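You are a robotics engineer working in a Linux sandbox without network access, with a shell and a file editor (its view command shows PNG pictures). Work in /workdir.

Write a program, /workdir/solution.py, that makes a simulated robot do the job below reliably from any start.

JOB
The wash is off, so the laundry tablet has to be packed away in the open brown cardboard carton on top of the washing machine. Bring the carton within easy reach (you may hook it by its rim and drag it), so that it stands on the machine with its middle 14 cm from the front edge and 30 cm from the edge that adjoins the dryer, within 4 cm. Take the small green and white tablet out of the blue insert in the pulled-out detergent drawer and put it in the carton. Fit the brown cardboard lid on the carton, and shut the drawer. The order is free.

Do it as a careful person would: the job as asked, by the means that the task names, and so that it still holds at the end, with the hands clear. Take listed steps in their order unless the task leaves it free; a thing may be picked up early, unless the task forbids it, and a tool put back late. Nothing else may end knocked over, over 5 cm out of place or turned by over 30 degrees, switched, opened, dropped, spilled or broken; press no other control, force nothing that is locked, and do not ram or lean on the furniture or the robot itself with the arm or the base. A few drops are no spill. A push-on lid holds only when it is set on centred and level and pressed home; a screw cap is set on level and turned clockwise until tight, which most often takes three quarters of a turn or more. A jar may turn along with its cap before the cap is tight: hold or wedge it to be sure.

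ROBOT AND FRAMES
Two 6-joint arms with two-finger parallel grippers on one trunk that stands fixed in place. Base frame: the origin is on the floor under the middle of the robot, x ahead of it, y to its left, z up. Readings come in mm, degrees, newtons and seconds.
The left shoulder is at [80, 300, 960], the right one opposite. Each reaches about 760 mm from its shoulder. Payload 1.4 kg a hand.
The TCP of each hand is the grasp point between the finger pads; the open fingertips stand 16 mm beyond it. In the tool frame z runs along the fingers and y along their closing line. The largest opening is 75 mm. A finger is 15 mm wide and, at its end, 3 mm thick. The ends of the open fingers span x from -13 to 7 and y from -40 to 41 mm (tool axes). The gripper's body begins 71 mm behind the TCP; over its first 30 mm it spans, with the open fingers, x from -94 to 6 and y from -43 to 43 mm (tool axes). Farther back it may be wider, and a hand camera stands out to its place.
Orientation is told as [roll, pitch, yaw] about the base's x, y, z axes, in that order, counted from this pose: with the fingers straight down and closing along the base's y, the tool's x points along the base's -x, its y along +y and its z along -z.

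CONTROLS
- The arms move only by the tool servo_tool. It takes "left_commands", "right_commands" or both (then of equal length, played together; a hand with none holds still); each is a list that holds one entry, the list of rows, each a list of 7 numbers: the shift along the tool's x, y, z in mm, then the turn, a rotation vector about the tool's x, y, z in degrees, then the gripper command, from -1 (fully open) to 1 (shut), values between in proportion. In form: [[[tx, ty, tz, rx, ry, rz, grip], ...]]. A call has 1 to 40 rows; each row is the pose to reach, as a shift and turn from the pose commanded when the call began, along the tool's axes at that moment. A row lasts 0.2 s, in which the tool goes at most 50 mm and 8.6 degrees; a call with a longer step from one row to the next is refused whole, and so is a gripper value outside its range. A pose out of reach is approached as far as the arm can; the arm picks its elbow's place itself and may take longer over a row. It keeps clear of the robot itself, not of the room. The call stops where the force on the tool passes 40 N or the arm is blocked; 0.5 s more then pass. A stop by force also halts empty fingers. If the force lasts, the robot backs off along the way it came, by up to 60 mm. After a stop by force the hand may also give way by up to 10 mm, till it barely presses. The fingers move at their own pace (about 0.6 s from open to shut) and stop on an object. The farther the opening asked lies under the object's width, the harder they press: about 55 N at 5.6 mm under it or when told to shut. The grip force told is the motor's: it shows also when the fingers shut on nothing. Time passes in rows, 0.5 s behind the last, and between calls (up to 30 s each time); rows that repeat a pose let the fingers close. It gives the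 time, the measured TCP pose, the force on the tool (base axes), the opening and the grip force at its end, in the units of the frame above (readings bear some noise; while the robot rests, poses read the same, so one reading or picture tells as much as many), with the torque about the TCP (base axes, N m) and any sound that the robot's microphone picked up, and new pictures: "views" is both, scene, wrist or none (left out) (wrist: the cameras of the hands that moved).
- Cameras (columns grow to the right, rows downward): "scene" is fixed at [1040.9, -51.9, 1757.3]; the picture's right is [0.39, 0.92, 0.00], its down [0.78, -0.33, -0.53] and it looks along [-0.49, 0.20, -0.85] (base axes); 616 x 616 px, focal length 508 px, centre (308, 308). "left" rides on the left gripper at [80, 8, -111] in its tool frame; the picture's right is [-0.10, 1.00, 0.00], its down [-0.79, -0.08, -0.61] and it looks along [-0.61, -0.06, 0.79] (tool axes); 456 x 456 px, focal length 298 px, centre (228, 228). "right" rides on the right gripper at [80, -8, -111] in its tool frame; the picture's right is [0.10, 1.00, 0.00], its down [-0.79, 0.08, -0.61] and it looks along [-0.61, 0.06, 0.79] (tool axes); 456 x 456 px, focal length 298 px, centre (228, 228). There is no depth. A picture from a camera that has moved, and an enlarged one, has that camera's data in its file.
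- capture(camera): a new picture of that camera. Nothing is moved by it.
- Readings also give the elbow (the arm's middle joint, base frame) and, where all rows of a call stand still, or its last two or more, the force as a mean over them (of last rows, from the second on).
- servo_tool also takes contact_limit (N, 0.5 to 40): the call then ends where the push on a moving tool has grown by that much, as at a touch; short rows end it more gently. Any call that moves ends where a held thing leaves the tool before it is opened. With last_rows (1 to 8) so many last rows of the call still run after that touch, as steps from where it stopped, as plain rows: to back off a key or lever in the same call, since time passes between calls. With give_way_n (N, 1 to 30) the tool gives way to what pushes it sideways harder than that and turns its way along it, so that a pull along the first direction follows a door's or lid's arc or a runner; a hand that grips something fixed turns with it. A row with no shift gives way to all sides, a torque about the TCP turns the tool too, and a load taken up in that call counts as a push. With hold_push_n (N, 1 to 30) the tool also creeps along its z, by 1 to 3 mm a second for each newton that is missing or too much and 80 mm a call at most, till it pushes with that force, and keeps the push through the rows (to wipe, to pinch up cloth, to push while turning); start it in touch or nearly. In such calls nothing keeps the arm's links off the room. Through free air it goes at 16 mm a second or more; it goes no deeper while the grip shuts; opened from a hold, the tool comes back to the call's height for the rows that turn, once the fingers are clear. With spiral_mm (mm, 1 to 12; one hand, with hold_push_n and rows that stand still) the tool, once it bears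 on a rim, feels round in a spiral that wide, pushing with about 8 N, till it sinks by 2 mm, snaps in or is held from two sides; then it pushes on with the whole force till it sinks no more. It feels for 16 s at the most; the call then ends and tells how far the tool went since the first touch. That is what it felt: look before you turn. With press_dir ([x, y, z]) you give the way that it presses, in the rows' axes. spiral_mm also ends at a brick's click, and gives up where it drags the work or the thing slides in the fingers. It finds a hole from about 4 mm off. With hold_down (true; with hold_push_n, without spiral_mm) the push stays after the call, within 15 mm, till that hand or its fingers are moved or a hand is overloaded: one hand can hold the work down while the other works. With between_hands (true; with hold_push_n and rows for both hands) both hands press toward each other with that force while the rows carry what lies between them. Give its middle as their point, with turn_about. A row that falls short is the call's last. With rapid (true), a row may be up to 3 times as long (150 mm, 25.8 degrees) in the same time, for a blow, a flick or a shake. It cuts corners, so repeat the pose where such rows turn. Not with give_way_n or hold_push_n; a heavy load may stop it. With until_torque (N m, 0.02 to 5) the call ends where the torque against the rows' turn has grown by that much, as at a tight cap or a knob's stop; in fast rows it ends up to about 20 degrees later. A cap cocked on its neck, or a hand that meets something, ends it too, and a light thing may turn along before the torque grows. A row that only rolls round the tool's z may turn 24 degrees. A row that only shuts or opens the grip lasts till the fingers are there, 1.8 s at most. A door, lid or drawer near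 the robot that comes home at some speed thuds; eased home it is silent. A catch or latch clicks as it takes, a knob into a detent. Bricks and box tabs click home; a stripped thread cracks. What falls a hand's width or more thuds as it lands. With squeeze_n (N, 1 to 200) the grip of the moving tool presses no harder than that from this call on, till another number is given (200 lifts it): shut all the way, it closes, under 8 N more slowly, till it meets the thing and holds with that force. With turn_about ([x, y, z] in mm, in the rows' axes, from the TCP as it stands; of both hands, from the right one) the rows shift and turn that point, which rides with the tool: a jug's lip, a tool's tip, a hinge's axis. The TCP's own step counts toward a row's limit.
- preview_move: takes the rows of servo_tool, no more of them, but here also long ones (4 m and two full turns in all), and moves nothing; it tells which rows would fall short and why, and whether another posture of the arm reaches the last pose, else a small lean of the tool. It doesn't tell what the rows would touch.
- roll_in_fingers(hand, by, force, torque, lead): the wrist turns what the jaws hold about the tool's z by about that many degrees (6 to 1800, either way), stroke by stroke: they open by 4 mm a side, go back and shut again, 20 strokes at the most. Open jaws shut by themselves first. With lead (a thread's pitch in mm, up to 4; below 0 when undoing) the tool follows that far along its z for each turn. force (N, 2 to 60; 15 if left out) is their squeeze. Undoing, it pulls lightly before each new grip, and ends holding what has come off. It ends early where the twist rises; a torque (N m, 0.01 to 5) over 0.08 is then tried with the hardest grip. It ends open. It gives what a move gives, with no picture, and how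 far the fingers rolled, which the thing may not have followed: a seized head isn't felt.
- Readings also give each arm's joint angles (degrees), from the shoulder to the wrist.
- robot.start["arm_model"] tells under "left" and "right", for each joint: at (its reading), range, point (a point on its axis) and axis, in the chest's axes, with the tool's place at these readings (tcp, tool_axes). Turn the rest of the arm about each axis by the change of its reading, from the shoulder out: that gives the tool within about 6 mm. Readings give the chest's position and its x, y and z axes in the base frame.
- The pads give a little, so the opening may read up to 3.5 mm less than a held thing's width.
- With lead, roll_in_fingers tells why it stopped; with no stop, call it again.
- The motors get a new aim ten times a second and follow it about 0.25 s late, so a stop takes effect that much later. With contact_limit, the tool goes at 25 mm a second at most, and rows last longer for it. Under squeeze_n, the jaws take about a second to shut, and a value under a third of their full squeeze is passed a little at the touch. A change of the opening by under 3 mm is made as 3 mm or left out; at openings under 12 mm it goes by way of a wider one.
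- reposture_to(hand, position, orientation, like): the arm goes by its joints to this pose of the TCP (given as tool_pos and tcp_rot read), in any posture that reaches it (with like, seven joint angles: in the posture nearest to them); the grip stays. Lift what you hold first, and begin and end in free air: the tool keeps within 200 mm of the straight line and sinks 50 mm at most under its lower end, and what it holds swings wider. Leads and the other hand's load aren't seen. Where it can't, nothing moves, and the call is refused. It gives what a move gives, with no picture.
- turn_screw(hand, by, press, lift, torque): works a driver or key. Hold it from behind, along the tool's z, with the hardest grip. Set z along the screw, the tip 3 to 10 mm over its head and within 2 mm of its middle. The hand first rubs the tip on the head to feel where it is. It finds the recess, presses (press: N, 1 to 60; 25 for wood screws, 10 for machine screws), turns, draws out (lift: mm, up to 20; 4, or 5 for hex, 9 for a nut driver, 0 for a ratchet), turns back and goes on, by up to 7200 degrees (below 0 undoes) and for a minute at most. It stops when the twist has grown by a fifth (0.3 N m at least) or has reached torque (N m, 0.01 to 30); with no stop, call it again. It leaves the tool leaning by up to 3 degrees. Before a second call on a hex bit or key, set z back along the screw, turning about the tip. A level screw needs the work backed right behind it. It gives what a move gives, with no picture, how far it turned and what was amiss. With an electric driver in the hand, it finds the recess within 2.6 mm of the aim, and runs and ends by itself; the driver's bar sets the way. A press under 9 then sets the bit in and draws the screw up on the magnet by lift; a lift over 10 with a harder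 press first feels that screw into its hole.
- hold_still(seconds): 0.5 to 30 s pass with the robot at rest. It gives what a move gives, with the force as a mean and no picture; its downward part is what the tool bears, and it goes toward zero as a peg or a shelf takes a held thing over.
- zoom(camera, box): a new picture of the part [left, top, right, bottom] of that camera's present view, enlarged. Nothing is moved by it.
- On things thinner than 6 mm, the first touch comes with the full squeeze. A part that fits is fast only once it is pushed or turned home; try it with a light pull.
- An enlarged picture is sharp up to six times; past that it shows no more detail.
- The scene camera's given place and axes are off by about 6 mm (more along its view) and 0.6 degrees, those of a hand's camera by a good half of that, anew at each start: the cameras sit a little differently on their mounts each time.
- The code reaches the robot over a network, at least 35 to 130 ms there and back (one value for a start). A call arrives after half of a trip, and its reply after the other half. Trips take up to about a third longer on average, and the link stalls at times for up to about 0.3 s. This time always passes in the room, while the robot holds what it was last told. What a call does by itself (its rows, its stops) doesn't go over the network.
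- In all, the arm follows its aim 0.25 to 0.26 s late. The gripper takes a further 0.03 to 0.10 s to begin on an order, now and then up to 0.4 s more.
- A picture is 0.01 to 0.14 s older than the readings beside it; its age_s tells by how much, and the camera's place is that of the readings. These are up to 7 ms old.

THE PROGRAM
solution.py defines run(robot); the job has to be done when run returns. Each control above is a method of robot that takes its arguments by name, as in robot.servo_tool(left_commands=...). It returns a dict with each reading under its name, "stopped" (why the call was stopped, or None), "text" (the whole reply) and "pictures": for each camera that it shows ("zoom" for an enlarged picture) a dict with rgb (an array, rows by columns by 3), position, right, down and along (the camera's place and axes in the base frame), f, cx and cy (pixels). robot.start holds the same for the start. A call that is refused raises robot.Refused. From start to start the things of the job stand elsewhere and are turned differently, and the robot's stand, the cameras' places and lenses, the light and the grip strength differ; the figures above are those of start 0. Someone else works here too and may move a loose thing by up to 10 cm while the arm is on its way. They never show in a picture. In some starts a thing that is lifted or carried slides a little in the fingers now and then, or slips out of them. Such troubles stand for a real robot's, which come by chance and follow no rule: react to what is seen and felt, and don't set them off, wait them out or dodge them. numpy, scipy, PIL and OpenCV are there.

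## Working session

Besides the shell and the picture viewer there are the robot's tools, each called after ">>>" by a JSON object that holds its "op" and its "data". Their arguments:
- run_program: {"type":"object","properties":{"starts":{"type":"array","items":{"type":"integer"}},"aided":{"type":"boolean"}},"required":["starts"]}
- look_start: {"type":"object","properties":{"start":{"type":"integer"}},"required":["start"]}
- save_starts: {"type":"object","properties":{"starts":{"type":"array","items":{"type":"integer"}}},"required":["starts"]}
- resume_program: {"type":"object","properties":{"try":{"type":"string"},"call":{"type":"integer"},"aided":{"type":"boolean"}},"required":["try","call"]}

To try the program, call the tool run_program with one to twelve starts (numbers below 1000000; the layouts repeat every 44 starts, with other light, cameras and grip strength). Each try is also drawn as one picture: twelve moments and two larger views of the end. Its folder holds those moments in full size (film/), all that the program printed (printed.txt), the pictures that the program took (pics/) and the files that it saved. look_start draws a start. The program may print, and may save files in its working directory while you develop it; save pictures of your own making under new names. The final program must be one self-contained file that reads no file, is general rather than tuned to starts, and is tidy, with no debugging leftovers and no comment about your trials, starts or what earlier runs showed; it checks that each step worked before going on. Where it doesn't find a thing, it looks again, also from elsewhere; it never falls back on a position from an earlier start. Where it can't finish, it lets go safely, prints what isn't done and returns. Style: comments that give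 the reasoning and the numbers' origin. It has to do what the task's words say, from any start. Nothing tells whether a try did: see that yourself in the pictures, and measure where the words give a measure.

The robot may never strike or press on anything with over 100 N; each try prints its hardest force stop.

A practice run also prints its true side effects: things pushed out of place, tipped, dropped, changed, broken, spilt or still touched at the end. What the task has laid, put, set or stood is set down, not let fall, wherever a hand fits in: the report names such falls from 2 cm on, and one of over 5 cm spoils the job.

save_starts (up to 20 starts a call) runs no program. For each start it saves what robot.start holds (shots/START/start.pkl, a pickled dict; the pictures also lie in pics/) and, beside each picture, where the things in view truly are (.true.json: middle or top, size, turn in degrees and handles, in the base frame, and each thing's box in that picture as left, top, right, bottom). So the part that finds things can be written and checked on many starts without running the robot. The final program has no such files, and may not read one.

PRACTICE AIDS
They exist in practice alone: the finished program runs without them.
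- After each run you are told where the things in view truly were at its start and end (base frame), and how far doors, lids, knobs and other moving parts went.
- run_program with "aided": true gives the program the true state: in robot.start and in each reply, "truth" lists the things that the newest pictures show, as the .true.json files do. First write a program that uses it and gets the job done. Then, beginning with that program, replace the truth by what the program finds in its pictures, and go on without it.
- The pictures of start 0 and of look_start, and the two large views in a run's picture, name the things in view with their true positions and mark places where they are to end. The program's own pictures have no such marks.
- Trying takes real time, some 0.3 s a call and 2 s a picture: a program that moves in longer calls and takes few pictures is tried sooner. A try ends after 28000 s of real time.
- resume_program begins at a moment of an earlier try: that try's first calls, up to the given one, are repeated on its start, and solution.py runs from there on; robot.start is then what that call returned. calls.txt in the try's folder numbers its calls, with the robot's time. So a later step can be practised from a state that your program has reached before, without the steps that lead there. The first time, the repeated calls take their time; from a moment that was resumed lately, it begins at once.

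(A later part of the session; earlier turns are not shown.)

```bash
cd /workdir/src; cat 70_job.py
```

```text
# ---------------------------------------------------------------- the job

CARD_SQUEEZE, LID_SQUEEZE, TABLET_SQUEEZE = 15.0, 22.0, 20.0    # N; gentle, yet well over the weights
LID_SAGGED = LID[2] - 4                     # an opening under this tells that the lid has turned in the grip
SLIDE_PUSH, HOME_PUSH = 8.0, 12.0           # N; of a fingertip on the lid
DRAWER_PUSH = 34.0                          # N; a catch takes 25 at the most, the joints' friction 8
MOST_STEPS, MOST_SETBACKS, MOST_SHOVES = 40, 14, 6         # the job needs about 8 steps when all goes well
BREAKDOWNS = ArithmeticError, ValueError, IndexError, cv2.error     # of a fit on a picture that makes no sense


def within_reach(plan, what):
    if not np.isfinite(plan.cost):
        raise Setback(f"neither hand can reach {what}")
    return plan


class Job:
    """Looks, picks the step that is due, does it, and looks again, till nothing is left."""

    def __init__(self, robot):
        self.link = Link(robot)
        self.arms = {hand: Arm(self.link, hand) for hand in HANDS}
        self.scene = Scene(self.link, self.arms)
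        self.planner = Planner(self.scene, self.arms)
        self.rests, self.stance = {}, 0
        self.ready = self.pressed = False
        self.slide_push, self.shoves, self.last_side = SLIDE_PUSH, 0, np.zeros(3)
        self.errand = None                  # while something is carried: how to put it back

    # -- deciding

    def next_step(self):
        """The step that is due, with its arguments; None when the job is done."""
        scene = self.scene
        if not scene.packed:
            return (self.seek_tablet,) if scene.tablet is None else self.packing_step()
        if scene.drawer_out:
            return self.shut_drawer, within_reach(self.planner.push_drawer(), "the drawer")
        return self.closing_step() if scene.covered else self.covering_step()

    def as_far_as_can(self, action, way, plan_for):
        """A step for the whole way, else for its first part; the rest follows with a new grip."""
        for end in () if way is None else (len(way), 8, 6, 4):
            plan = plan_for(way[:end])
            if np.isfinite(plan.cost):
                return action, plan, way[:end]
        return None

    def carton_step(self, way):
        return self.as_far_as_can(self.drag_carton, way, self.planner.drag)

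    def lid_step(self, way):
        return self.as_far_as_can(self.slide_lid, way, self.planner.slide)

    def packing_step(self):
        scene, planner = self.scene, self.planner
        # A lid far out is fetched first, since the carton at its goal may bar the way to it.
        if min(norm(scene.lid[:2, 3] - arm_base(hand)[:2]) for hand in HANDS) > 620:
            step = self.lid_step(planner.clearing_way())
            if step:
                return step
        better, worse = sorted((planner.pick_tablet(arm, scene.tablet) for arm in self.arms.values()),
                               key=lambda pick: pick[0].cost)
        within_reach(better[0], "the tablet")
        # A hand that is far more cramped at the tablet than the other one is the last resort.
        step = None if worse[0].cost < better[0].cost + 25 else self.tablet_step([better])
        if not step and worse[0].cost < np.inf:
            step = self.tablet_step([better, worse])
        step = step or self.lid_step(planner.clearing_way())
        if not step:
            raise Setback("no way is found to bring tablet and carton together")
        return step

    def tablet_step(self, picks):
        scene, planner = self.scene, self.planner
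        puts = [planner.put_tablet(plan.arm, scene.carton, width + 16).cost for plan, width, _ in picks]
        direct = (self.pack_tablet, *picks[np.argmin(puts)]) if min(puts) < np.inf else None
        if min(puts) < ROOMY:
            return direct
        # Where the hand would be cramped in the carton, that is first brought nearer.
        return (self.carton_step(planner.packing_way([(plan.arm, width + 16) for plan, width, _ in picks]))
                or direct or self.relay_step(*picks[0]))

    def relay_step(self, plan, width, play):
        """Where one hand reaches the tablet and only the other the carton, it is passed by way of the top."""
        scene, planner = self.scene, self.planner
        other = next(arm for arm in self.arms.values() if arm is not plan.arm)
        relay = planner.relay_tablet(plan, width + 16, other)
        if relay is None or norm(relay[-1, :3, 3] - scene.tablet[:3, 3]) < 40:
            return None
        if planner.put_tablet(other, scene.carton, TABLET[0] + 16).cost < np.inf:
            return self.pack_tablet, plan, width, play, relay
        return self.carton_step(planner.packing_way([(other, TABLET[0] + 16)], relay))

    def covering_step(self):
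        scene, planner = self.scene, self.planner

        def carton_way(to, lid):
            return scene.way(scene.carton, to, CARTON, (lid, LID))

        def lid_way(to, carton):
            return scene.way(scene.lid, to, LID, (carton, CARTON))

        for pick, grasp, out, lid, carton in itertools.islice(planner.lid_plans(), 150):
            if planner.lay_lid(pick.arm, grasp, out, scene.carton if carton is None else carton) is None:
                continue
            if lid is None and carton is None:
                return self.put_lid_on, pick, grasp, out
            # Where both have to move, one goes first, past the other, which must then have a way too.
            step = None
            if lid is not None and (carton is None or carton_way(carton, lid) is not None):
                step = self.lid_step(lid_way(lid, scene.carton))
            if not step and carton is not None and (lid is None or lid_way(lid, carton) is not None):
                step = self.carton_step(carton_way(carton, scene.lid))
            if not step and lid is not None and lid_way(lid, scene.carton) is None:
                step = self.carton_step(planner.yielding_way(lid))
            if step:
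                return step
        raise Setback("no way is found to put the lid on")

    def closing_step(self):
        scene, planner = self.scene, self.planner
        if not scene.seated:
            return self.seating_step()
        if not self.pressed:
            return self.press_lid, within_reach(planner.slide((scene.carton @ SEAT)[None]), "the lid")
        off = scene.off_goal(scene.carton)
        # Once it has been moved shut, the carton is left alone wherever it is surely good enough.
        if off < (GOOD_ENOUGH if self.shoves else NEAR_GOAL):
            return None
        self.shoves += 1
        seat = scene.carton @ SEAT
        goal = planner.on_machine(*GOAL[:, None], seat[2, 3], yaw_of(seat))[0]
        step = self.lid_step(scene.way(seat, goal, LID, None)) if self.shoves <= MOST_SHOVES else None
        if step is None and off > GOOD_ENOUGH:
            raise Setback("no way is found to bring the shut carton to its place")
        return step

    def seating_step(self):
        scene = self.scene
        offset = (inverse(scene.carton) @ scene.lid)[:3, 3]
        # Lying level on the rim, the lid has to go in from where it overhangs.
        sides = scene.low_sides() or [np.sign(offset[i]) * np.eye(3)[i] for i in (0, 1)]
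        options = [(self.planner.nudge(scene.carton, scene.lid, side, max(side @ offset, 0) + 10), side)
                   for side in sides]
        # Two low sides take turns, since one may jam the other.
        plan, side = min(options, key=lambda option: option[0].cost + 100 * (option[1] @ self.last_side > 0))
        self.last_side = side
        step = (self.nudge_lid, plan, side) if plan.cost < np.inf else self.lid_step(self.planner.seating_way(sides))
        if not step:
            raise Setback("neither hand can reach the lid's low side")
        return step

    # -- between the steps

    def stand_back(self):
        """Folds the empty arms away, out of the camera's sight; another stance gives it another view."""
        if self.errand:
            self.end_errand(done=False)
        for arm in self.arms.values():
            if arm.hand not in self.rests:
                self.rests[arm.hand] = self.planner.rest(arm)
            rest = self.rests[arm.hand][3 * self.stance % len(self.rests[arm.hand])]
            if norm(step_between(arm.aim, rest)) > 1:
                arm.travel(rest, self.scene.blocks(arm))

    def get_bearings(self):
        """The hands start low over the things; they rise by the shoulder alone before they swing."""
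        scene = self.scene
        for arm in self.arms.values():
            scene.hand_view(arm)
            joints = arm_joints(arm.hand, arm.aim)
            joints[1] = max(joints[1] - 14, -40)
            arm.glide(arm_frames(arm.hand, joints)[3], pace=25)
        if scene.locate():
            scene.carton, scene.lid = scene.sight_boxes()
            scene.sight_soap()
            self.stand_back()
            self.ready = scene.locate()
        if not self.ready:
            raise Unseen("the machine with its open drawer isn't to be seen")

    def approach(self, plan, gap, thing):
        """Brings the hand before a thing; gives the plan's poses as it has to aim them to meet that."""
        arm, scene = plan.arm, self.scene
        arm.grip(gap)
        arm.travel(plan.poses[0], scene.blocks(arm))
        if not scene.stands_still(thing):
            raise Setback(f"the {thing} has been moved")
        arm.settle(plan.poses[0])
        return moved(scene.hand_error(arm, scene.hand_view(arm), thing, plan.poses[1, :3, 3])) @ plan.poses

    @contextmanager
    def visit(self, plan, gap, thing, leave):
        """Approaches a thing and, whatever happens there, takes the hand away empty."""
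        arm, poses = plan.arm, self.approach(plan, gap, thing)
        try:
            yield poses
        finally:
            if arm.gap != gap:
                arm.grip(gap)
            arm.glide(leave(arm.aim), pace=15)

    def take(self, arm, poses, width, squeeze, blocks, across=None, check=None):
        """Takes a thing by the poses (before, on, lifted), and notes how to put it back.

        For the lid, across leads from the side that is held to the far one, and check tells how far
        off the fingers have shut; if that is much, they shut anew.  Gives the tool's pose as they did.
        """
        before, on, lifted = poses
        gap = arm.gap
        arm.reach(before)
        lead = step_between(before, arm.aim)            # noted in free air, since a touch spoils it
        try:
            for mendings_left in (2, 1, 0):
                arm.reach(on)
                arm.grip(0, squeeze_n=squeeze)
                error = check() if check and mendings_left else np.zeros(3)
                if norm(error) < 6:
                    break
                arm.grip(gap)
                on, lifted = moved(-error) @ [on, lifted]
            if abs(arm.opening - width) > 7:
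                raise arm.failure("the fingers missed")
            gripped, on = arm.pose, arm.aim
            arm.glide(nudged(lifted, lead))
            arm.settle(lifted, within=8, at_worst=np.inf)
        except Setback:
            arm.grip(gap)
            arm.glide(nudged(before, lead))
            raise
        arm.trail = [arm.aim]
        self.errand = arm, gap, (nudged(before, lead), on, arm.aim), blocks, across
        return gripped

    def end_errand(self, done=True):
        """After a setback the hand goes back the way it came, and what it holds goes back to its place."""
        arm, gap, (before, on, lifted), blocks, across = self.errand
        if not done:
            trail, arm.trail = arm.trail, []
            arm.glide(arm.aim, *trail[::-1], pace=20)
        if arm.holding:
            if across is not None and arm.opening < LID_SAGGED:
                self.right_lid(arm, on, across)
            else:
                arm.travel(lifted, blocks(), pace=25)
            arm.glide(on)
            arm.grip(gap)
            arm.glide(before)
        self.errand, arm.load = None, arm.load[:0]

    def right_lid(self, arm, on, across):
        """If the grip loosens, the lid swings down till its skirt lies flat between the fingers.

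        Its lower end is stood where that lay before, and the hand comes down round it in an arc,
        bearing on it lightly; fingers that point upward help to start that.  Once the lid leans well,
        the fingers open, lest they squeeze it out, and the lower one lets it down.
        """
        length, angles = norm(across), np.radians(np.arange(90, 45, -10))
        axis = np.cross(across / length, [0, 0, 1])
        for rise in (24, 16, 8, 0):
            arc = [nudged(on, np.append((1 - np.cos(angle)) * across + [0, 0, np.sin(angle) * (length - 36)],
                                        np.sin(angle) * rise * axis)) for angle in angles]
            if joint_slack(arm_joints(arm.hand, np.array(arc))).min() > 0:
                break
        arm.glide(*(shift(z=RIM + length + 25 - pose[2, 3]) @ pose for pose in (arm.aim, arc[0])), pace=15)
        arm.glide(*arc, pace=7)
        arm.grip(LID_GAP)
        arm.glide(shift(z=22) @ on, pace=7)

    # -- the steps

    def seek_tablet(self):
        """Where the scene camera can't see the tablet, a hand's camera looks from above."""
        scene = self.scene
        view, insert = scene.overview, scene.insert[:3, 3] - [0, 0, INSERT[2] / 2]
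        rim = sorted(placed(scene.carton, corners(CARTON)[1::2]), key=view.depth)
        behind = [("carton", view.on_level(view.pixels(corner), TOP)) for corner in rim[1:]]
        for thing, place in (("insert", insert), ("carton", scene.carton[:3, 3] - [0, 0, 30]), *behind,
                             ("insert", insert + 45 * scene.machine[:3, 1])):
            plan = self.planner.peek(place)
            if np.isfinite(plan.cost):
                plan.arm.grip(WIDEST)
                plan.arm.travel(plan.poses[0], scene.blocks(plan.arm))
                view = scene.hand_view(plan.arm)
                scene.hand_error(plan.arm, view, thing, place)
                scene.note_tablet(scene.sight_tablet(view))
                if scene.tablet is not None:
                    return
        raise Unseen("the tablet isn't to be seen")

    def drag_carton(self, plan, way):
        arm, scene = plan.arm, self.scene
        with self.visit(plan, WALL_GAP, "carton", lambda tool: backed(tool, 40, 35)) as (before, on, *_):
            arm.reach(before, on)
            arm.grip(0, squeeze_n=CARD_SQUEEZE)
            # The arm's error changes as the wrist turns, so a wide turn is made in several legs.
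            twist = abs(wrapped(yaw_of(way[-1]) - yaw_of(way[0])))
            for leg in np.array_split(way, 1 + int(twist / 35)):
                held = leg @ inverse(scene.carton) @ arm.pose
                scene.carton = leg[-1]
                arm.glide(*(arm.offset(pose) for pose in held), pace=14)
                arm.settle(held[-1], within=4)
                self.true_carton(arm, leg[-1])

    def true_carton(self, arm, goal):
        """The arm's error shifts the held carton and may lift it, so the camera sees it home."""
        scene = self.scene
        for _ in range(2):
            now = scene.measure(goal, CARTON, DRAGGED_SPREAD, [(scene.lid, LID)])
            if now is None:
                break
            # It goes aside first and then down; a height under 5 mm is within the error of measuring.
            stages = [levelled(now, CARTON)] + [now] * int(now[2, 3] > goal[2, 3] + 5)
            print("dbg dragged", step_between(goal, now).round(1))
            if not 5 < displacement(stages[-1], goal) < 70:
                break
            arm.reach(*(goal @ inverse(stage) @ arm.pose for stage in stages))

    @contextmanager
    def pressing(self, plan, force):
        """A fingertip bears on the lid with about that force; yields the commands for its way."""
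        arm, up, along = plan.arm, np.eye(3)[2], plan.poses[1, :3, 2]
        # Far out the arm gives way by 0.9 mm a newton, and the soft wrist by 3 more across the fingers.
        lever = np.clip(norm((plan.poses[1, :3, 3] - arm_base(arm.hand))[:2]) / 480, 0.7, 1)
        give = force * (0.9 * lever ** 2 * up + 3.0 * (up - along[2] * along))
        with self.visit(plan, 0, "lid", lambda tool: moved(give + 34 * up) @ tool) as (_, *touch, _):
            arm.reach(shift(z=14) @ touch[0])
            commands = [moved(-give) @ arm.offset(pose) for pose in touch]
            arm.glide(commands[0], pace=7)
            lead = arm.aim[:3, 3] - arm.pose[:3, 3]
            yield commands
            # The arm is still bent by the friction and would fling the lid on as the finger lifts.
            arm.glide(moved((arm.pose[:3, 3] + lead - arm.aim[:3, 3]) * [1, 1, 0]) @ arm.aim, pace=12)

    def slide_lid(self, plan, way):
        """Slides the lid, and the carton if it is on that.  It lags, so the camera sees it home."""
        arm, scene = plan.arm, self.scene
        with self.pressing(plan, self.slide_push) as commands:
            for _ in range(6):
                start, was = arm.pose[:3, 3], scene.lid[:3, 3]
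                arm.glide(*commands, pace=12)
                step = (arm.pose[:3, 3] - start) * [1, 1, 0]
                if not scene.follow_lid(step) or norm(scene.lid[:3, 3] - was) < 0.6 * norm(step) - 5:
                    self.slide_push = min(self.slide_push + 2, HOME_PUSH)
                    arm.shun(plan.poses[1])
                    raise Setback("the finger has slipped on the lid")
                miss = (way[-1, :3, 3] - scene.lid[:3, 3]) * [1, 1, 0]
                if not 5 < norm(miss) < 70:
                    break
                commands = [moved(miss) @ arm.aim]

    def nudge_lid(self, plan, side):
        """Pushes a low skirt in, by strokes, till the one opposite drops or the carton goes along instead."""
        arm, scene = plan.arm, self.scene
        start, level = scene.carton, not scene.low_sides()
        inward = -start[:3, :3] @ side
        with self.visit(plan, NUDGE_GAP, "lid", lambda tool: moved(-35 * inward) @ tool) as (clear, close, _):
            arm.reach(clear)
            arm.shun(arm.pose)              # if it has to be done again, then in another way
            arm.glide(arm.offset(close), pace=8)
            for _ in range(5):
                # The skirt rises as it goes in; fingers that kept their height would jam it.
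                stroke = max((scene.carton[:3, 3] - scene.lid[:3, 3]) @ inward, 0) + 8
                arm.glide(moved(stroke * (inward + [0, 0, 0.2])) @ arm.aim, pace=8)
                if not scene.measure_covered([scene.carton]) or scene.seated or displacement(scene.carton, start) > 12:
                    break
                print("stroke", round(stroke), (inverse(scene.carton) @ scene.lid)[:3, 3].round())
                if not level and not any(low @ side > 0 for low in scene.low_sides()):
                    break

    def press_lid(self, plan):
        with self.pressing(plan, HOME_PUSH):
            self.pressed = True

    def pack_tablet(self, plan, width, play, relay=None):
        """Takes the tablet to the carton, or by the poses of a relay to where the other hand can get it."""
        arm, scene = plan.arm, self.scene
        above, near, on = self.approach_tablet(plan, width + play)
        arm.reach(above)                    # a slanting way down could meet the insert's rim
        self.take(arm, (near, on, above), width, TABLET_SQUEEZE, lambda: scene.blocks(arm))
        arm.load = np.array([[0, 0, TIP - 7, 20.0]])
        if relay is None:
            entry, *down = self.hold_tablet_over_carton(arm, width + 16)
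        else:
            entry, *down = relay
            arm.travel(entry, scene.blocks(arm), pace=28)
        arm.reach(entry)
        arm.glide(*(arm.offset(pose) for pose in down), pace=8)
        arm.settle(down[-1], within=4, at_worst=22)         # the tablet may meet the floor early
        scene.packed = relay is None and arm.holding
        arm.grip(width + 14)
        arm.glide(*(arm.offset(pose) for pose in [*down[-2::-1], entry]), pace=12)
        self.end_errand()

    def approach_tablet(self, plan, gap):
        """Like approach.  The insert tells the error in height better than the small tablet in it does."""
        arm, scene = plan.arm, self.scene
        expected = scene.tablet[:3, 3]
        arm.grip(gap)
        arm.travel(plan.poses[0], scene.blocks(arm))
        arm.settle(plan.poses[0])
        view, in_insert = scene.hand_view(arm), scene.in_drawer(expected)
        # From a flat hand the insert's wall hides the tablet, and a part of it doesn't tell its place.
        whole = scene.sight_tablet(view, WHOLE) if in_insert else None
        hint = np.zeros(3) if whole is None else (whole[:3, 3] - expected) * [1, 1, 0]
        fix = scene.hand_error(arm, view, "insert" if in_insert else "tablet", expected, hint)
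        scene.tablet = None                 # whatever comes of this, it has to be found anew
        whole = scene.sight_tablet(view, WHOLE)
        seen = whole if in_insert else scene.sight_tablet(view, 0.1)
        if not in_insert if seen is None else norm(seen[:2, 3] - expected[:2]) > 28:
            raise arm.failure("the tablet isn't where it was")
        print("tablet off", None if seen is None else (seen[:3, 3] - expected).round(1), whole is not None)
        return moved(fix + (0 if whole is None else (whole[:3, 3] - expected) * [1, 1, 0])) @ plan.poses

    def hold_tablet_over_carton(self, arm, gap):
        """Carries the tablet to where the carton now is; gives the poses from there to its floor."""
        scene = self.scene
        for _ in range(3):
            plan = self.planner.put_tablet(arm, scene.carton, gap)
            if not np.isfinite(plan.cost):
                break
            arm.travel(plan.poses[0], scene.blocks(arm), pace=28)
            if scene.stands_still("carton"):
                arm.settle(plan.poses[0])
                return moved(scene.hand_error(arm, scene.hand_view(arm), "carton", plan.poses[2, :3, 3])) @ plan.poses
            scene.find_carton()
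        raise Setback("the carton has been moved too far to put the tablet in")

    def shut_drawer(self, plan):
        """Pushes the drawer in, and on till its catch is heard or the push is firm."""
        arm, scene = plan.arm, self.scene
        inward = scene.machine[:3, 1]
        with self.visit(plan, 0, "drawer", lambda _: moved(-45 * inward) @ arm.offset(arm.pose)) as (before, *_, home):
            arm.reach(before)
            at_home = arm.offset(home)
            # Fingers that point along the runners are stiff, so the robot's own force stop may come first.
            with suppress(Stopped):
                reply = arm.glide(moved(-22 * inward) @ at_home, pace=9)
                for _ in range(30):
                    short = (home[:3, 3] - arm.pose[:3, 3]) @ inward
                    if norm(arm.force) > DRAWER_PUSH or ("heard" in reply and short < 20):
                        break
                    # The soft arm swerves under the push, so half of that is taken out at each step.
                    swerve = step_between(arm.pose, home)
                    swerve[:3] -= (swerve[:3] @ inward) * inward
                    step = np.interp(norm(arm.force), (12, 28), (6, 2))
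                    reply = arm.glide(moved(step * inward) @ nudged(arm.aim, swerve / 2), pace=4)
            short = (home[:3, 3] - arm.pose[:3, 3]) @ inward
            print("drawer", short.round(1), arm.force.round(1))
            arm.glide(moved(-max(short + 10, 0) * inward) @ at_home)
            # The readings may be 15 mm off, and after a stop the hand gives way by 10.
            scene.drawer_out = 0 if short < 28 else short

    def put_lid_on(self, pick, grasp, out):
        arm, scene = pick.arm, self.scene
        self.pressed = False
        look, *poses = self.approach(pick, LID_GAP, "lid")
        arm.reach(look)
        gripped = self.take(arm, poses, LID[2], LID_SQUEEZE, lambda: scene.blocks(arm, lid=False),
                            across=-scene.lid[:3, :3] @ (out * LID), check=lambda: scene.grasp_error(grasp))
        lid = scene.measure_held(pick.poses[2] @ inverse(gripped) @ arm.pose, inverse(grasp),
                                 others=[(scene.carton, CARTON)])
        lids, held = self.hold_lid_over_carton(arm, grasp, out, inverse(arm.pose) @ lid)
        self.lay_lid(arm, lids, held)
        arm.grip(WIDEST)
        scene.lid, arm.trail = lids[-1], []
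        arm.glide(moved(50 * lids[-1, :3, :3] @ out) @ arm.aim, pace=8)
        self.end_errand()

    def lay_lid(self, arm, lids, held):
        """The camera tells heights least well, so the rim's is taken from where the far skirt meets it."""
        carton = self.scene.carton
        end, side = fitting_sides(carton, lids)
        spot = placed(carton, [(side - end + [0, 0, 1]) * CARTON / 2 + OVERHANG * end])
        touch, *onward = lids[1:] @ inverse(held)
        arm.reach(shift(z=30) @ touch)
        arm.lower(touch)
        rise = placed(arm.pose @ inverse(touch), spot)[0, 2] - RIM - PAST_TOUCH
        print("dbg rise", rise.round(1))
        tilted, drawn, level = shift(z=rise) @ onward
        # Where the joints turn back, their friction swallows up to 2 cm of a move.
        for pose in (tilted, drawn):
            arm.reach(pose, within=4, at_worst=np.inf)
        arm.lower(level)

    def hold_lid_over_carton(self, arm, grasp, out, held):
        """Carries the lid to where the carton now is; gives its poses from there on, and that in the hand."""
        scene, planner = self.scene, self.planner
        x, y = combinations(np.linspace(-82, 82, 8), np.linspace(-52, 52, 6))
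        for _ in range(3):
            # The arm's error counts in the measured grasp; failing that, the planned one has to do.
            ways = (planner.lay_lid(arm, one, out, scene.carton) for one in (inverse(held), grasp))
            lids = next((way for way in ways if way is not None), None)
            if lids is None:
                break
            # The load is taken thicker than it is, since the arm sags on its way.
            arm.load = np.insert(placed(held, np.stack([x, y, 0 * x], -1)), 3, 27, 1)
            arm.travel(shift(z=15) @ lids[0] @ inverse(held), scene.blocks(arm, lid=False), pace=25)
            if arm.opening < LID_SAGGED:
                raise Setback("the lid has slipped in the fingers")
            arm.reach(lids[0] @ inverse(held))
            # The arm's error changes with its posture, so the lid is measured again where it counts.
            lid = scene.measure_held(arm.pose, held, behind=[(scene.carton, CARTON)])
            print("held change", step_between(arm.pose @ held, lid).round(1))
            held = inverse(arm.pose) @ lid
            now = scene.measure(scene.carton, CARTON, FLAT_SPREAD, [(lid, LID)])
            if now is not None and displacement(now, scene.carton) < 7:
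                return lids, held
            scene.find_carton(lid)
            # An open carton is easily fetched back, a shut one isn't; but the lid needs its place to wait in.
            if (scene.off_stage(scene.carton) > 25 and scene.beyond_goal(scene.carton) > -20
                    and footprint_gap(scene.carton, CARTON, scene.lid, LID) > 12):
                break
        raise Setback("the carton has been moved too far to put the lid on")

    # -- all of it

    def advance(self):
        """Looks and does one step; tells whether there was one left."""
        scene = self.scene
        if not self.ready:
            self.get_bearings()
        self.stand_back()
        scene.survey()
        scene.check_drawer()
        if not scene.covered:
            scene.find_tablet()
        step = self.next_step()
        if step is not None:
            action, *arguments = step
            action(*arguments)
        return step is not None

    def work(self):
        setbacks = 0
        for _ in range(MOST_STEPS):
            try:
                if setbacks == MOST_SETBACKS or not self.advance():
                    break
            except (Setback, *BREAKDOWNS) as setback:
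                print("Setback:", setback)
                setbacks += 1
                self.stance += isinstance(setback, (Unseen, *BREAKDOWNS))
        if self.ready:
            with suppress(Setback, *BREAKDOWNS):
                self.stand_back()
        self.report()

    def report(self):
        scene = self.scene
        placed_well = scene.carton is not None and scene.off_goal(scene.carton) < GOAL_TOLERANCE
        parts = (("the tablet isn't in the carton", scene.packed), ("the drawer isn't shut", not scene.drawer_out),
                 ("the lid isn't home", self.pressed and scene.seated), ("the carton isn't in its place", placed_well))
        missing = [words for words, done in parts if not done]
        print("Not done: " + "; ".join(missing) if missing else "Done.")


def run(robot):
    Job(robot).work()
```

```bash
cd /workdir/runs/061_start446; python3 -c "
from PIL import Image, ImageDraw
fs=['094_scene','095_zoom','096_zoom','100_zoom','102_left','108_zoom','112_scene','113_zoom']
m=Image.new('RGB',(1760,880))
for i,f in enumerate(fs):
    im=Image.open('pics/'+f+'.png').convert('RGB').resize((440,440)); ImageDraw.Draw(im).text((3,3),f,fill='red'); m.paste(im,(i%4*440,i//4*440))
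m.save('/workdir/dev/m.png')"; ls film; cd /workdir/src; grep -n "def stands_still" -A32 50_scene.py; grep -n "def follow_lid" -A22 50_scene.py; grep -n "def slide" -B1 -A28 60_plan.py
```

```text
00_0s.png
01_14s.png
02_35s.png
03_60s.png
04_87s.png
05_108s.png
06_130s.png
07_148s.png
08_176s.png
09_197s.png
10_210s.png
11_239s.png
270:    def stands_still(self, thing):
271-        """Someone else works here, so carton and lid are looked at again just before they are touched."""
272-        if thing not in ("carton", "lid"):
273-            return True
274-        pose, size, _, near = self.shape(thing)
275-        if any(displacement(pose, place) < 12 for place in self.left_places):
276-            return True                     # found there again, so that alarm was false
277-        now = self.measure(pose, size, FLAT_SPREAD, *(((), near) if self.covered else (near, ())))
278-        if now is not None and displacement(now, pose) < 12:
279-            return True
280-        self.left_places = [pose, pose @ turn("z", 180)]
281-        return False
282-
283-    def find_carton(self, lid=None):
284-        """Finds the carton anew while a hand is at work, maybe with the lid in it."""
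285-        lid = [(self.lid if lid is None else lid, LID)]
286-        found = self.find_box(self.wide_view(), CARTON, hiding=lid)
287-        found = None if found is None else self.measure(found, CARTON, FLAT_SPREAD, lid)
288-        if found is None:
289-            raise Unseen("the carton isn't to be seen any more")
290-        self.carton = levelled(found, CARTON)
291-
292-    def follow_lid(self, step):
293-        """Measures the lid after a finger has slid by that step on it; tells whether it was found."""
294-        if self.covered:
295-            return self.measure_covered([moved(share * step) @ self.carton for share in (0.7, 1, 0.3)])
296-        self.lid = moved(0.95 * step) @ self.lid
297-        now = self.measure(self.lid, LID, SLID_SPREAD, [(self.carton, CARTON)])
298-        if now is not None:
299-            self.lid = levelled(now, LID)
300-        return now is not None
301-
302-    def place_tablet(self, view, patch, floor):
292:    def follow_lid(self, step):
293-        """Measures the lid after a finger has slid by that step on it; tells whether it was found."""
294-        if self.covered:
295-            return self.measure_covered([moved(share * step) @ self.carton for share in (0.7, 1, 0.3)])
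296-        self.lid = moved(0.95 * step) @ self.lid
297-        now = self.measure(self.lid, LID, SLID_SPREAD, [(self.carton, CARTON)])
298-        if now is not None:
299-            self.lid = levelled(now, LID)
300-        return now is not None
301-
302-    def place_tablet(self, view, patch, floor):
303-        """What shows through the carton's mouth lies in that, wherever a fit to so little of it puts it."""
304-        pose, match = fit_tablet(view, patch, floor)
305-        mouth = view.on_level(patch.mean(0), RIM - 1)
306-        return self.carton if view.depth(mouth) > 0 and self.in_carton(mouth) else pose, match
307-
308-    def sight_tablet(self, view, least=0.25):
309-        """The tablet's pose, on whatever it lies on, if a patch matches it that well."""
310-        green, blue = (cv2.GaussianBlur(image / (view.bright + 0.15), (0, 0), 1.5) for image in (view.green, view.blue))
311-        surfaces = ((TOP + LID[2], self.on_lid), (TOP, self.on_top), (INSERT_FLOOR, self.in_drawer))
312-        fits = [self.place_tablet(view, patch, floor) for patch in blobs(green > 0.17) for floor, holds in surfaces
313-                if holds(view.on_level(patch.mean(0), floor + TABLET[2]) - [0, 0, TABLET[2]])]
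314-        if not (self.packed or any(match > least for _, match in fits)):
128-
129:    def slide(self, way):
130-        """A shut fingertip on the lid, which is to go a way: its poses from pressing to lifting."""
131-        scene = self.scene
132-        x, y = combinations(np.linspace(-1, 1, 5) * (LID[0] / 2 - 22), np.linspace(-1, 1, 5) * (LID[1] / 2 - 20))
133-        borne = np.array([scene.footing(way[[0, len(way) // 2, -1]], LID, load).min() for load in zip(x, y)])
134-        spots, cost = np.stack([x, y, 0 * x + LID[2] / 2], -1), np.hypot(x, y) / 12 + tight(borne - 15, 25)
135-        if scene.covered and len(way) > 1:
136-            # Friction alone hardly moves the shut carton, so the tip had best hang over its trailing edge.
137-            back = (inverse(way[-1]) @ way[0])[:3, 3] * [1, 1, 0]
138-            rays = placed(turn("z", np.arange(-30, 31, 10)), [back / norm(back)])[:, 0]
139-            reach = np.abs(rays / (LID / 2 + 13))
140-            square = np.abs(back / norm(back))[np.argmax(reach, -1)]
141-            spots = np.vstack([spots, rays / reach.max(-1)[:, None] + [0, 0, LID[2] / 2 - 5]])
142-            cost = np.append(cost + 100, np.abs(np.arange(-30, 31, 10)) / 4 + tight(square - 0.6, 0.4))
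143-        spot, aside, dip, roll = combinations(cheapest_few(cost), (-25, 0, 25), (78, 65, 52, 40, 31, 24), (0, 90, -90))
144-        spots = np.swapaxes(placed(way, spots[spot]), 0, 1)
145-        cost = cost[spot] + ((78 - dip) / 14) ** 2 + np.abs(aside) / 25 + np.abs(roll) / 45
146-        if len(way) > 1 and not scene.covered:
147-            # A fingertip grips well when it stands steep or lies on its side, less in between, not on its back.
148-            cost += np.where((roll == 0) & (dip < 60), np.inf, 8 * (dip == 40))
149-        plans = []
150-        for arm in self.arms:
151-            heading = bearing(arm.hand, spots[:, len(way) // 2]) + aside
152-            touch = tip_at(spots, pointing(heading, dip, roll)[:, None])
153-            paths = np.concatenate([shift(z=40) @ touch[:, :1], touch, shift(z=30) @ touch[:, -1:]], 1)
154-            bent = tip_at(spots[:, 0], pointing(heading, dip - 6, roll))        # the wrist gives as it presses
155-            above = hand_room(bent, [(way[0], LID)], 0, FINGER_ENDS)
156-            blocks = scene.blocks(arm, lid=False, carton=not scene.covered)
157-            plans.append(cheapest(arm, paths, cost + tight(above - 3, 10)
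```

View /workdir/dev/m.png

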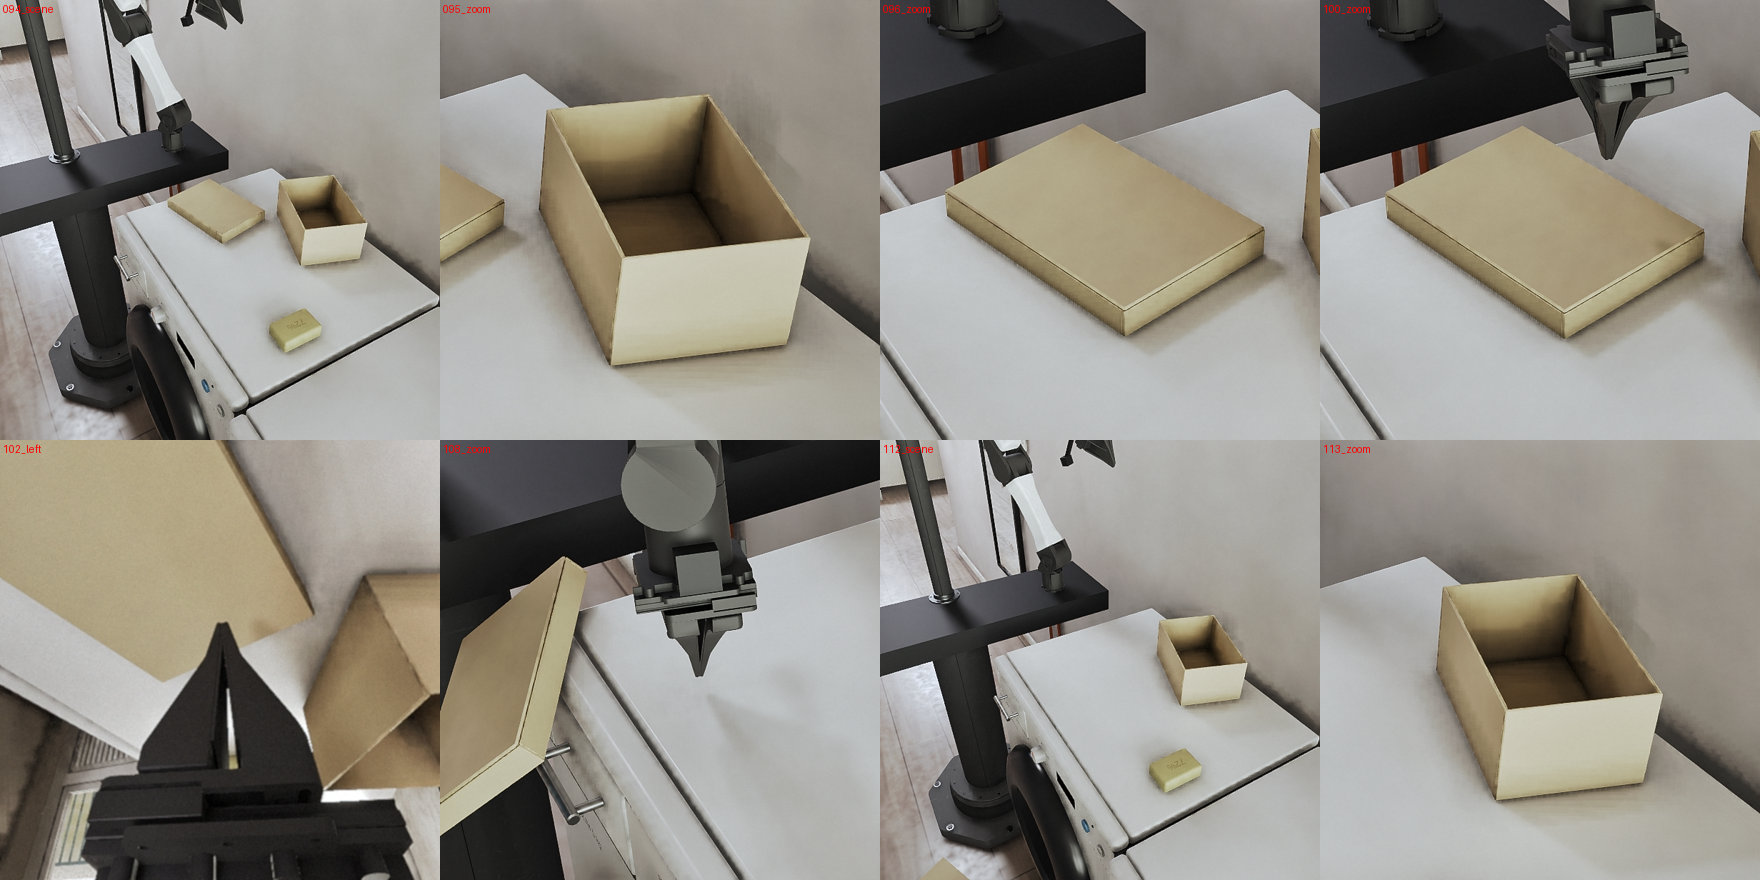

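View /workdir/runs/061_start446/film/06_130s.png

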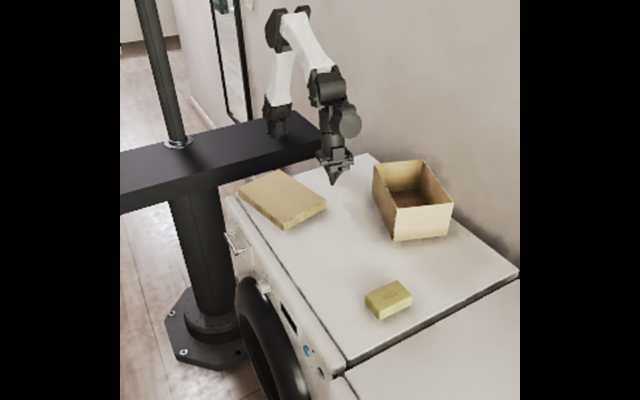

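```bash
cd /workdir/src; sed -n 1,270p 50_scene.py
```

```text
# ---------------------------------------------------------------- what stands where

FLAT_SPREAD = (8, 8, 1.5, 0.3, 0.3, 4)      # how far off a thing on the machine's top may be
SLID_SPREAD = (12, 12, 1.5, 0.3, 0.3, 7)    # one that has just been slid
DRAGGED_SPREAD = (12, 12, 12, 5, 5, 7)      # one that the hand has dragged and still holds
INSERT_SPREAD = (8, 8, 0.3, 0.1, 0.1, 4)    # the insert, which lies loose in the drawer
FREE_SPREAD = (9, 9, 9, 4, 4, 4)            # one on the carton
HELD_SPREAD = (8, 8, 8, 6, 6, 4)            # one in the hand, about its grasp
ARM_SPREAD = (8, 8, 8, 2.5, 2.5, 2.5)       # and the hand itself, from where it is read
STANDING_SPREADS = FLAT_SPREAD, FREE_SPREAD         # a box may have tipped over an edge, or rest on the other
WAYS = np.stack(combinations((0, -1, 1), (0, -1, 1), (0,)), -1)     # a box's middle, sides and corners
SURE = 0.75                                 # share of the edges in sight that a true fit has
WHOLE = 0.72                                # the tablet's match when none of it is hidden


def levelled(pose, size):
    return standing(*pose[:2, 3], TOP + size[2] / 2, yaw_of(pose))


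def displacement(a, b):
    """How far a box's corner has gone at the most between two poses."""
    return norm(placed(a, corners(LID)) - placed(b, corners(LID))).max()


class Scene:
    """Finds the things and keeps their poses in the base frame."""

    def __init__(self, link, arms):
        self.link, self.arms = link, arms
        self.camera_error, self.mounts = np.zeros(6), {}
        self.picture = self.overview = self.white = None
        self.machine = self.carton = self.lid = self.soap = self.insert = self.tablet = None
        self.drawer_out, self.packed = DRAWER_TRAVEL, False
        self.left_places = []               # where a thing last seemed to be gone from

    # -- pictures

    def view(self, picture):
        view = View(picture, self.camera_error, self.white)
        for arm in self.arms.values():
            view.hide_balls(*arm.balls())
        return view

    def wide_view(self):
        self.picture = self.link.call("capture", camera="scene")["pictures"]["scene"]
        self.overview = self.view(self.picture)
        return self.overview

    def close_view(self, point, radius):
        """An enlarged picture of what lies within a radius of a point."""
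        whole = self.overview
        size = whole.cover.shape[0]
        side = int(np.clip(2 * radius * whole.focal / whole.depth(point), size / 6, size))
        left, top = (int(np.clip(c - side / 2, 0, size - side)) for c in whole.pixels(point))
        reply = self.link.call("zoom", camera="scene", box=[left, top, left + side, top + side])
        return self.view(reply["pictures"]["zoom"])

    def hand_view(self, arm):
        """The first picture, taken with the fingers open and empty, tells how the camera sits."""
        view = View(self.link.call("capture", camera=arm.hand)["pictures"][arm.hand])
        if arm.hand not in self.mounts:
            self.mounts[arm.hand] = find_mount(view, arm.pose, arm.opening)
        view.camera = arm.pose @ self.mounts[arm.hand]
        balls = hand_balls(arm.opening)
        view.hide_balls(placed(arm.pose, balls[:, :3]), balls[:, 3] - 3)
        return view

    def hidden(self, centres, radii, points):
        """The share of the points that balls (..., n, 3) hide from the scene camera."""
        rays = points - self.overview.eye
        lengths = norm(rays)
        centres = centres - self.overview.eye
        along = centres @ np.swapaxes(rays / lengths[..., None], -1, -2)
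        covers = (norm(centres)[..., None] ** 2 - along ** 2 < (radii[:, None] + 6) ** 2)
        return (covers & (along < lengths[..., None, :])).any(-2).mean(-1)

    # -- finding

    def find_box(self, view, size, beside=(), hiding=()):
        """A box that stands on the machine beside others, and maybe behind some; or None."""
        others = [*beside, *hiding]
        for spread in STANDING_SPREADS:
            fits = []
            for strict in (1.0, 0.6, 0.35):
                fits += [fit_box(view, pose, size, spread, others)
                         for pose in search_box(view, self.machine, size, others, strict)]
                fits = [(pose, support, share) for pose, support, share in fits
                        if share > 0.3 and all(footprint_gap(pose, size, *box) > -12 for box in beside)]
                pose, support, _ = max(fits, key=lambda fit: fit[1] * fit[2] ** 0.3, default=(None, 0, 0))
                if support >= SURE:
                    return pose
            # A third of the first box's outline may be lost against the other one, tan on tan.
            if support >= SURE - 0.17 and not others and spread == FLAT_SPREAD:
                return pose
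        return None

    def locate(self):
        """Finds the machine and trues the camera; tells whether that worked."""
        self.camera_error = np.zeros(6)
        view = self.wide_view()
        machine = find_machine(view)
        if machine is None:
            return False
        self.machine = machine
        x, y = combinations(np.linspace(LEFT + 20, RIGHT - 20, 30), np.linspace(FRONT + 40, BACK - 20, 30))
        spots = view.pixels(placed(machine, np.stack([x, y, 0 * x + TOP], -1)))
        colours = np.stack([sample(np.float32(self.picture["rgb"][..., i]), spots) for i in range(3)], -1)
        self.white = np.median(colours[sample(view.bright, spots) > 0.8], 0)
        view, boxes = self.view(self.picture), []
        for size in (CARTON, LID):
            pose = self.find_box(view, size, boxes)
            if pose is not None:
                spot = view.on_level(view.pixels(pose[:3, 3]), TOP + size[2] / 2)
                boxes.append((standing(*spot, yaw_of(pose)), size))
        self.camera_error, self.machine = calibrate(view, machine, boxes)
        self.overview = self.view(self.picture)
        self.insert = self.machine @ shift(z=INSERT_RIM - INSERT[2] / 2)
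        return True

    def sight_boxes(self):
        """Carton and lid, anywhere on the machine's top; None for one that isn't found."""
        carton = self.find_box(self.overview, CARTON)
        return carton, self.find_box(self.overview, LID, [] if carton is None else [(carton, CARTON)])

    def sight_soap(self):
        """Notes the soap, to keep clear of it; out of sight, it stays where it was seen."""
        for patch in blobs(cv2.GaussianBlur(self.overview.lime, (0, 0), 1.5) > 0.09):
            spots = self.overview.on_level(patch, TOP + 0.7 * SOAP[2])
            (x, y), (length, width), yaw = cv2.minAreaRect(np.float32(spots[:, :2]))
            if 1200 < length * width < 12000 and self.inset(np.array([x, y, TOP])) > -100:
                self.soap = standing(x, y, TOP + SOAP[2] / 2, yaw), np.array([length, width, SOAP[2]])
                break

    def survey(self):
        """Finds the things in the whole picture and measures them in enlarged ones."""
        self.wide_view()
        self.sight_soap()
        # What held before is tried first, since a shut carton may pass for an open one.
        attempts = (self.find_covered, self.find_apart) if self.covered else (self.find_apart, self.find_covered)
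        if not any(attempt() for attempt in attempts):
            raise Unseen("the carton and the lid aren't both to be seen")

    def find_apart(self):
        """Measures carton and lid where each stands on the machine; tells whether they do."""
        rough_carton, rough_lid = self.sight_boxes()
        if rough_carton is None or rough_lid is None:
            return False
        carton = self.measure_standing(rough_carton, CARTON, [(rough_lid, LID)])
        lid = self.measure_standing(rough_lid, LID, [(rough_carton, CARTON)])
        if carton is None or lid is None:
            return False
        self.carton, self.lid = carton, lid
        return True

    def measure_standing(self, guess, size, others):
        poses = (self.measure(guess, size, spread, others) for spread in STANDING_SPREADS)
        return next((levelled(pose, size) for pose in poses if pose is not None), None)

    def find_covered(self):
        guesses = search_box(self.overview, self.machine, CARTON, strict=0.6)[:2]
        return self.measure_covered(guesses + ([] if self.carton is None else [self.carton]))

    def measure_covered(self, guesses):
        """Measures a lid on the carton, seated or askew, and the carton by what shows below it."""
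        if not guesses:
            return False
        view = self.close_view(guesses[0][:3, 3] + [0, 0, 20], 195)
        lid = self.fit_on_top(view, guesses)
        if lid is None:
            return False
        guesses = [*guesses, *levelled(lid, CARTON) @ moved(22 * WAYS)]
        carton, support, _ = max((fit_box(view, guess, CARTON, FLAT_SPREAD, [(lid, LID)]) for guess in guesses),
                                 key=lambda fit: fit[1])
        if support >= SURE - 0.15:
            self.carton, self.lid = levelled(carton, CARTON), lid
        return support >= SURE - 0.15

    def fit_on_top(self, view, cartons):
        """The lid's pose, tried from all the ways it may lie on a carton that stands about there."""
        starts = [*askew(SKIRT * WAYS, 17 * WAYS), *askew(SKIRT * WAYS[1:], 40 * WAYS[1:]), shift(z=SKIRT) @ SEAT]
        fits = [fit_box(view, carton @ start, LID, FREE_SPREAD, behind=[(carton, CARTON)])
                for carton in cartons for start in starts]
        x, y = combinations(*(np.linspace(-0.42, 0.42, 12) * side for side in LID[:2]))
        for lid, support, _ in sorted(fits, key=lambda fit: -fit[1]):
            # An open carton has nearly the outline of a shut one, but a dark inside.
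            spots = placed(lid, np.stack([x, y, 0 * x + LID[2] / 2], -1))
            face = sample(view.bright, view.pixels(spots[view.shows(spots)]))
            if support >= SURE and len(face) and np.percentile(face, 10) > 0.6 * np.percentile(face, 90):
                return lid
        return None

    @property
    def covered(self):
        return self.lid is not None and self.lid[2, 3] > RIM - 2 * LID[2]

    def low_sides(self):
        """The carton's sides toward which the lid slopes; a skirt on the rim makes 7 degrees or more."""
        normal = (inverse(self.carton) @ self.lid)[:3, 2]
        return [np.sign(normal[i]) * np.eye(3)[i] for i in (0, 1) if abs(normal[i]) > np.sin(np.radians(3.3))]

    @property
    def seated(self):
        return self.covered and not self.low_sides() and self.lid[2, 3] < (self.carton @ SEAT)[2, 3] + SKIRT / 2

    def measure(self, guess, size, spread, others=(), behind=()):
        """A box's pose from an enlarged picture: None if it isn't there, the guess if it is hidden."""
        pose, support, share = fit_box(self.close_view(guess[:3, 3], 165), guess, size, spread, others, behind)
        if share < 0.15:
            return guess
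        return pose if support >= SURE - 0.05 else None

    def measure_held(self, tool, held, **around):
        """The lid in a hand that holds it about so; its skirt's foot and top edge are easily mixed up."""
        guess = tool @ held
        pose, support = fit_box_loosely(self.close_view(guess[:3, 3], 165), guess, LID, HELD_SPREAD,
                                        inverse(held)[:3, 3], np.outer((0, -12, 12), (0, 0, 1)), **around)
        if support < SURE - 0.05:
            raise Setback("the lid isn't to be seen in the hand")
        return pose

    def shape(self, thing):
        """A thing as a box to be fitted: its pose, its size, its outline's look, and what may lie behind."""
        if thing == "tablet":               # its green half, less the round edges, is bluer than its ground
            return self.tablet @ shift(z=TABLET[2] / 4), TABLET * [1, 1, 0.5] - 1.2, BLUE_EDGE, []
        return {"carton": (self.carton, CARTON, TAN_EDGE, [(self.lid, LID)]),
                "lid": (self.lid, LID, TAN_EDGE, [(self.carton, CARTON)]),
                "insert": (self.insert, INSERT, BLUE_EDGE, []),
                "drawer": (*self.drawer_blocks(self.drawer_out)[0], BRIGHT_EDGE, [])}[thing]

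    def hand_error(self, arm, view, thing, point, hint=np.zeros(3)):
        """How far beside a point on a thing the hand has to aim to meet it; also trues the view.

        The hand's camera shares the error of the arm's readings, up to 20 mm at the fingertips, so
        it sees the thing where the readings have to go.  An unsure fit leaves it at the hint.
        """
        pose, size, look, behind = self.shape(thing)
        pivot = placed(inverse(pose) @ arm.pose, [[0, 0, -HAND_LENGTH / 2]])[0]
        steps = 11 * np.array([(0, 0), (1, 0), (-1, 0), (0, 1), (0, -1)]) @ view.camera[:3, :2].T
        # The lid has a dark seam just under its top edge, so only its outline is trusted.
        seen, support = fit_box_loosely(view, moved(hint) @ pose, size, ARM_SPREAD, pivot, steps,
                                        look=look, behind=behind, creases=thing != "lid")
        error = seen @ inverse(pose) if support > 0.5 else moved(hint)
        print("fix", thing, round(support, 2), (placed(seen @ inverse(pose), [point])[0] - point).round())
        view.camera = inverse(error) @ view.camera
        return placed(error, [point])[0] - point

    def grasp_error(self, grasp):
        """How far beside its place on the lid the upper finger has shut, seen as grey on the tan top.

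        The hand's camera sees the lid nearly edge on, so it tells heights well but distances badly.
        Where no grey shows, the finger is at least as far off as the edge.  A poor match gives nothing.
        """
        lid = self.measure(self.lid, LID, FREE_SPREAD, [(self.carton, CARTON)])
        if lid is None:
            return np.zeros(3)
        finger = placed(lid @ grasp, (FINGER_CORNERS + [0, LID[2] / 2, 0]) * [1, grasp[2, 1], 1])
        tip = finger[0]
        view = self.close_view(tip, 100)
        view.cover[:] = np.inf
        near = view.outline(moved(tip), [70, 70, 0]) & view.outline(lid @ shift(z=LID[2] / 2), (LID - 8) * [1, 1, 0])
        grey = np.float32(-view.cardboard(1.0) * (near & ~view.outline(self.carton, CARTON)))
        reach = int(24 * view.focal / view.depth(tip))
        match = cv2.matchTemplate(np.pad(grey, reach), np.float32(view.silhouette(finger)), cv2.TM_CCORR).ravel()
        steps = np.stack(combinations(*2 * [np.arange(-reach, reach + 1)])[::-1], -1)
        best = np.argmax(match - 0.15 * norm(steps) ** 2)
        error = view.on_level(view.pixels(tip) + steps[best], tip[2]) - tip
        print("dbg finger", error.round(1), round(match[best] / ((grey > 0).sum() + 1), 2), step_between(self.lid, lid).round(1))
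        return error * (match[best] > 0.6 * (grey > 0).sum() - 30)

    def stands_still(self, thing):
```

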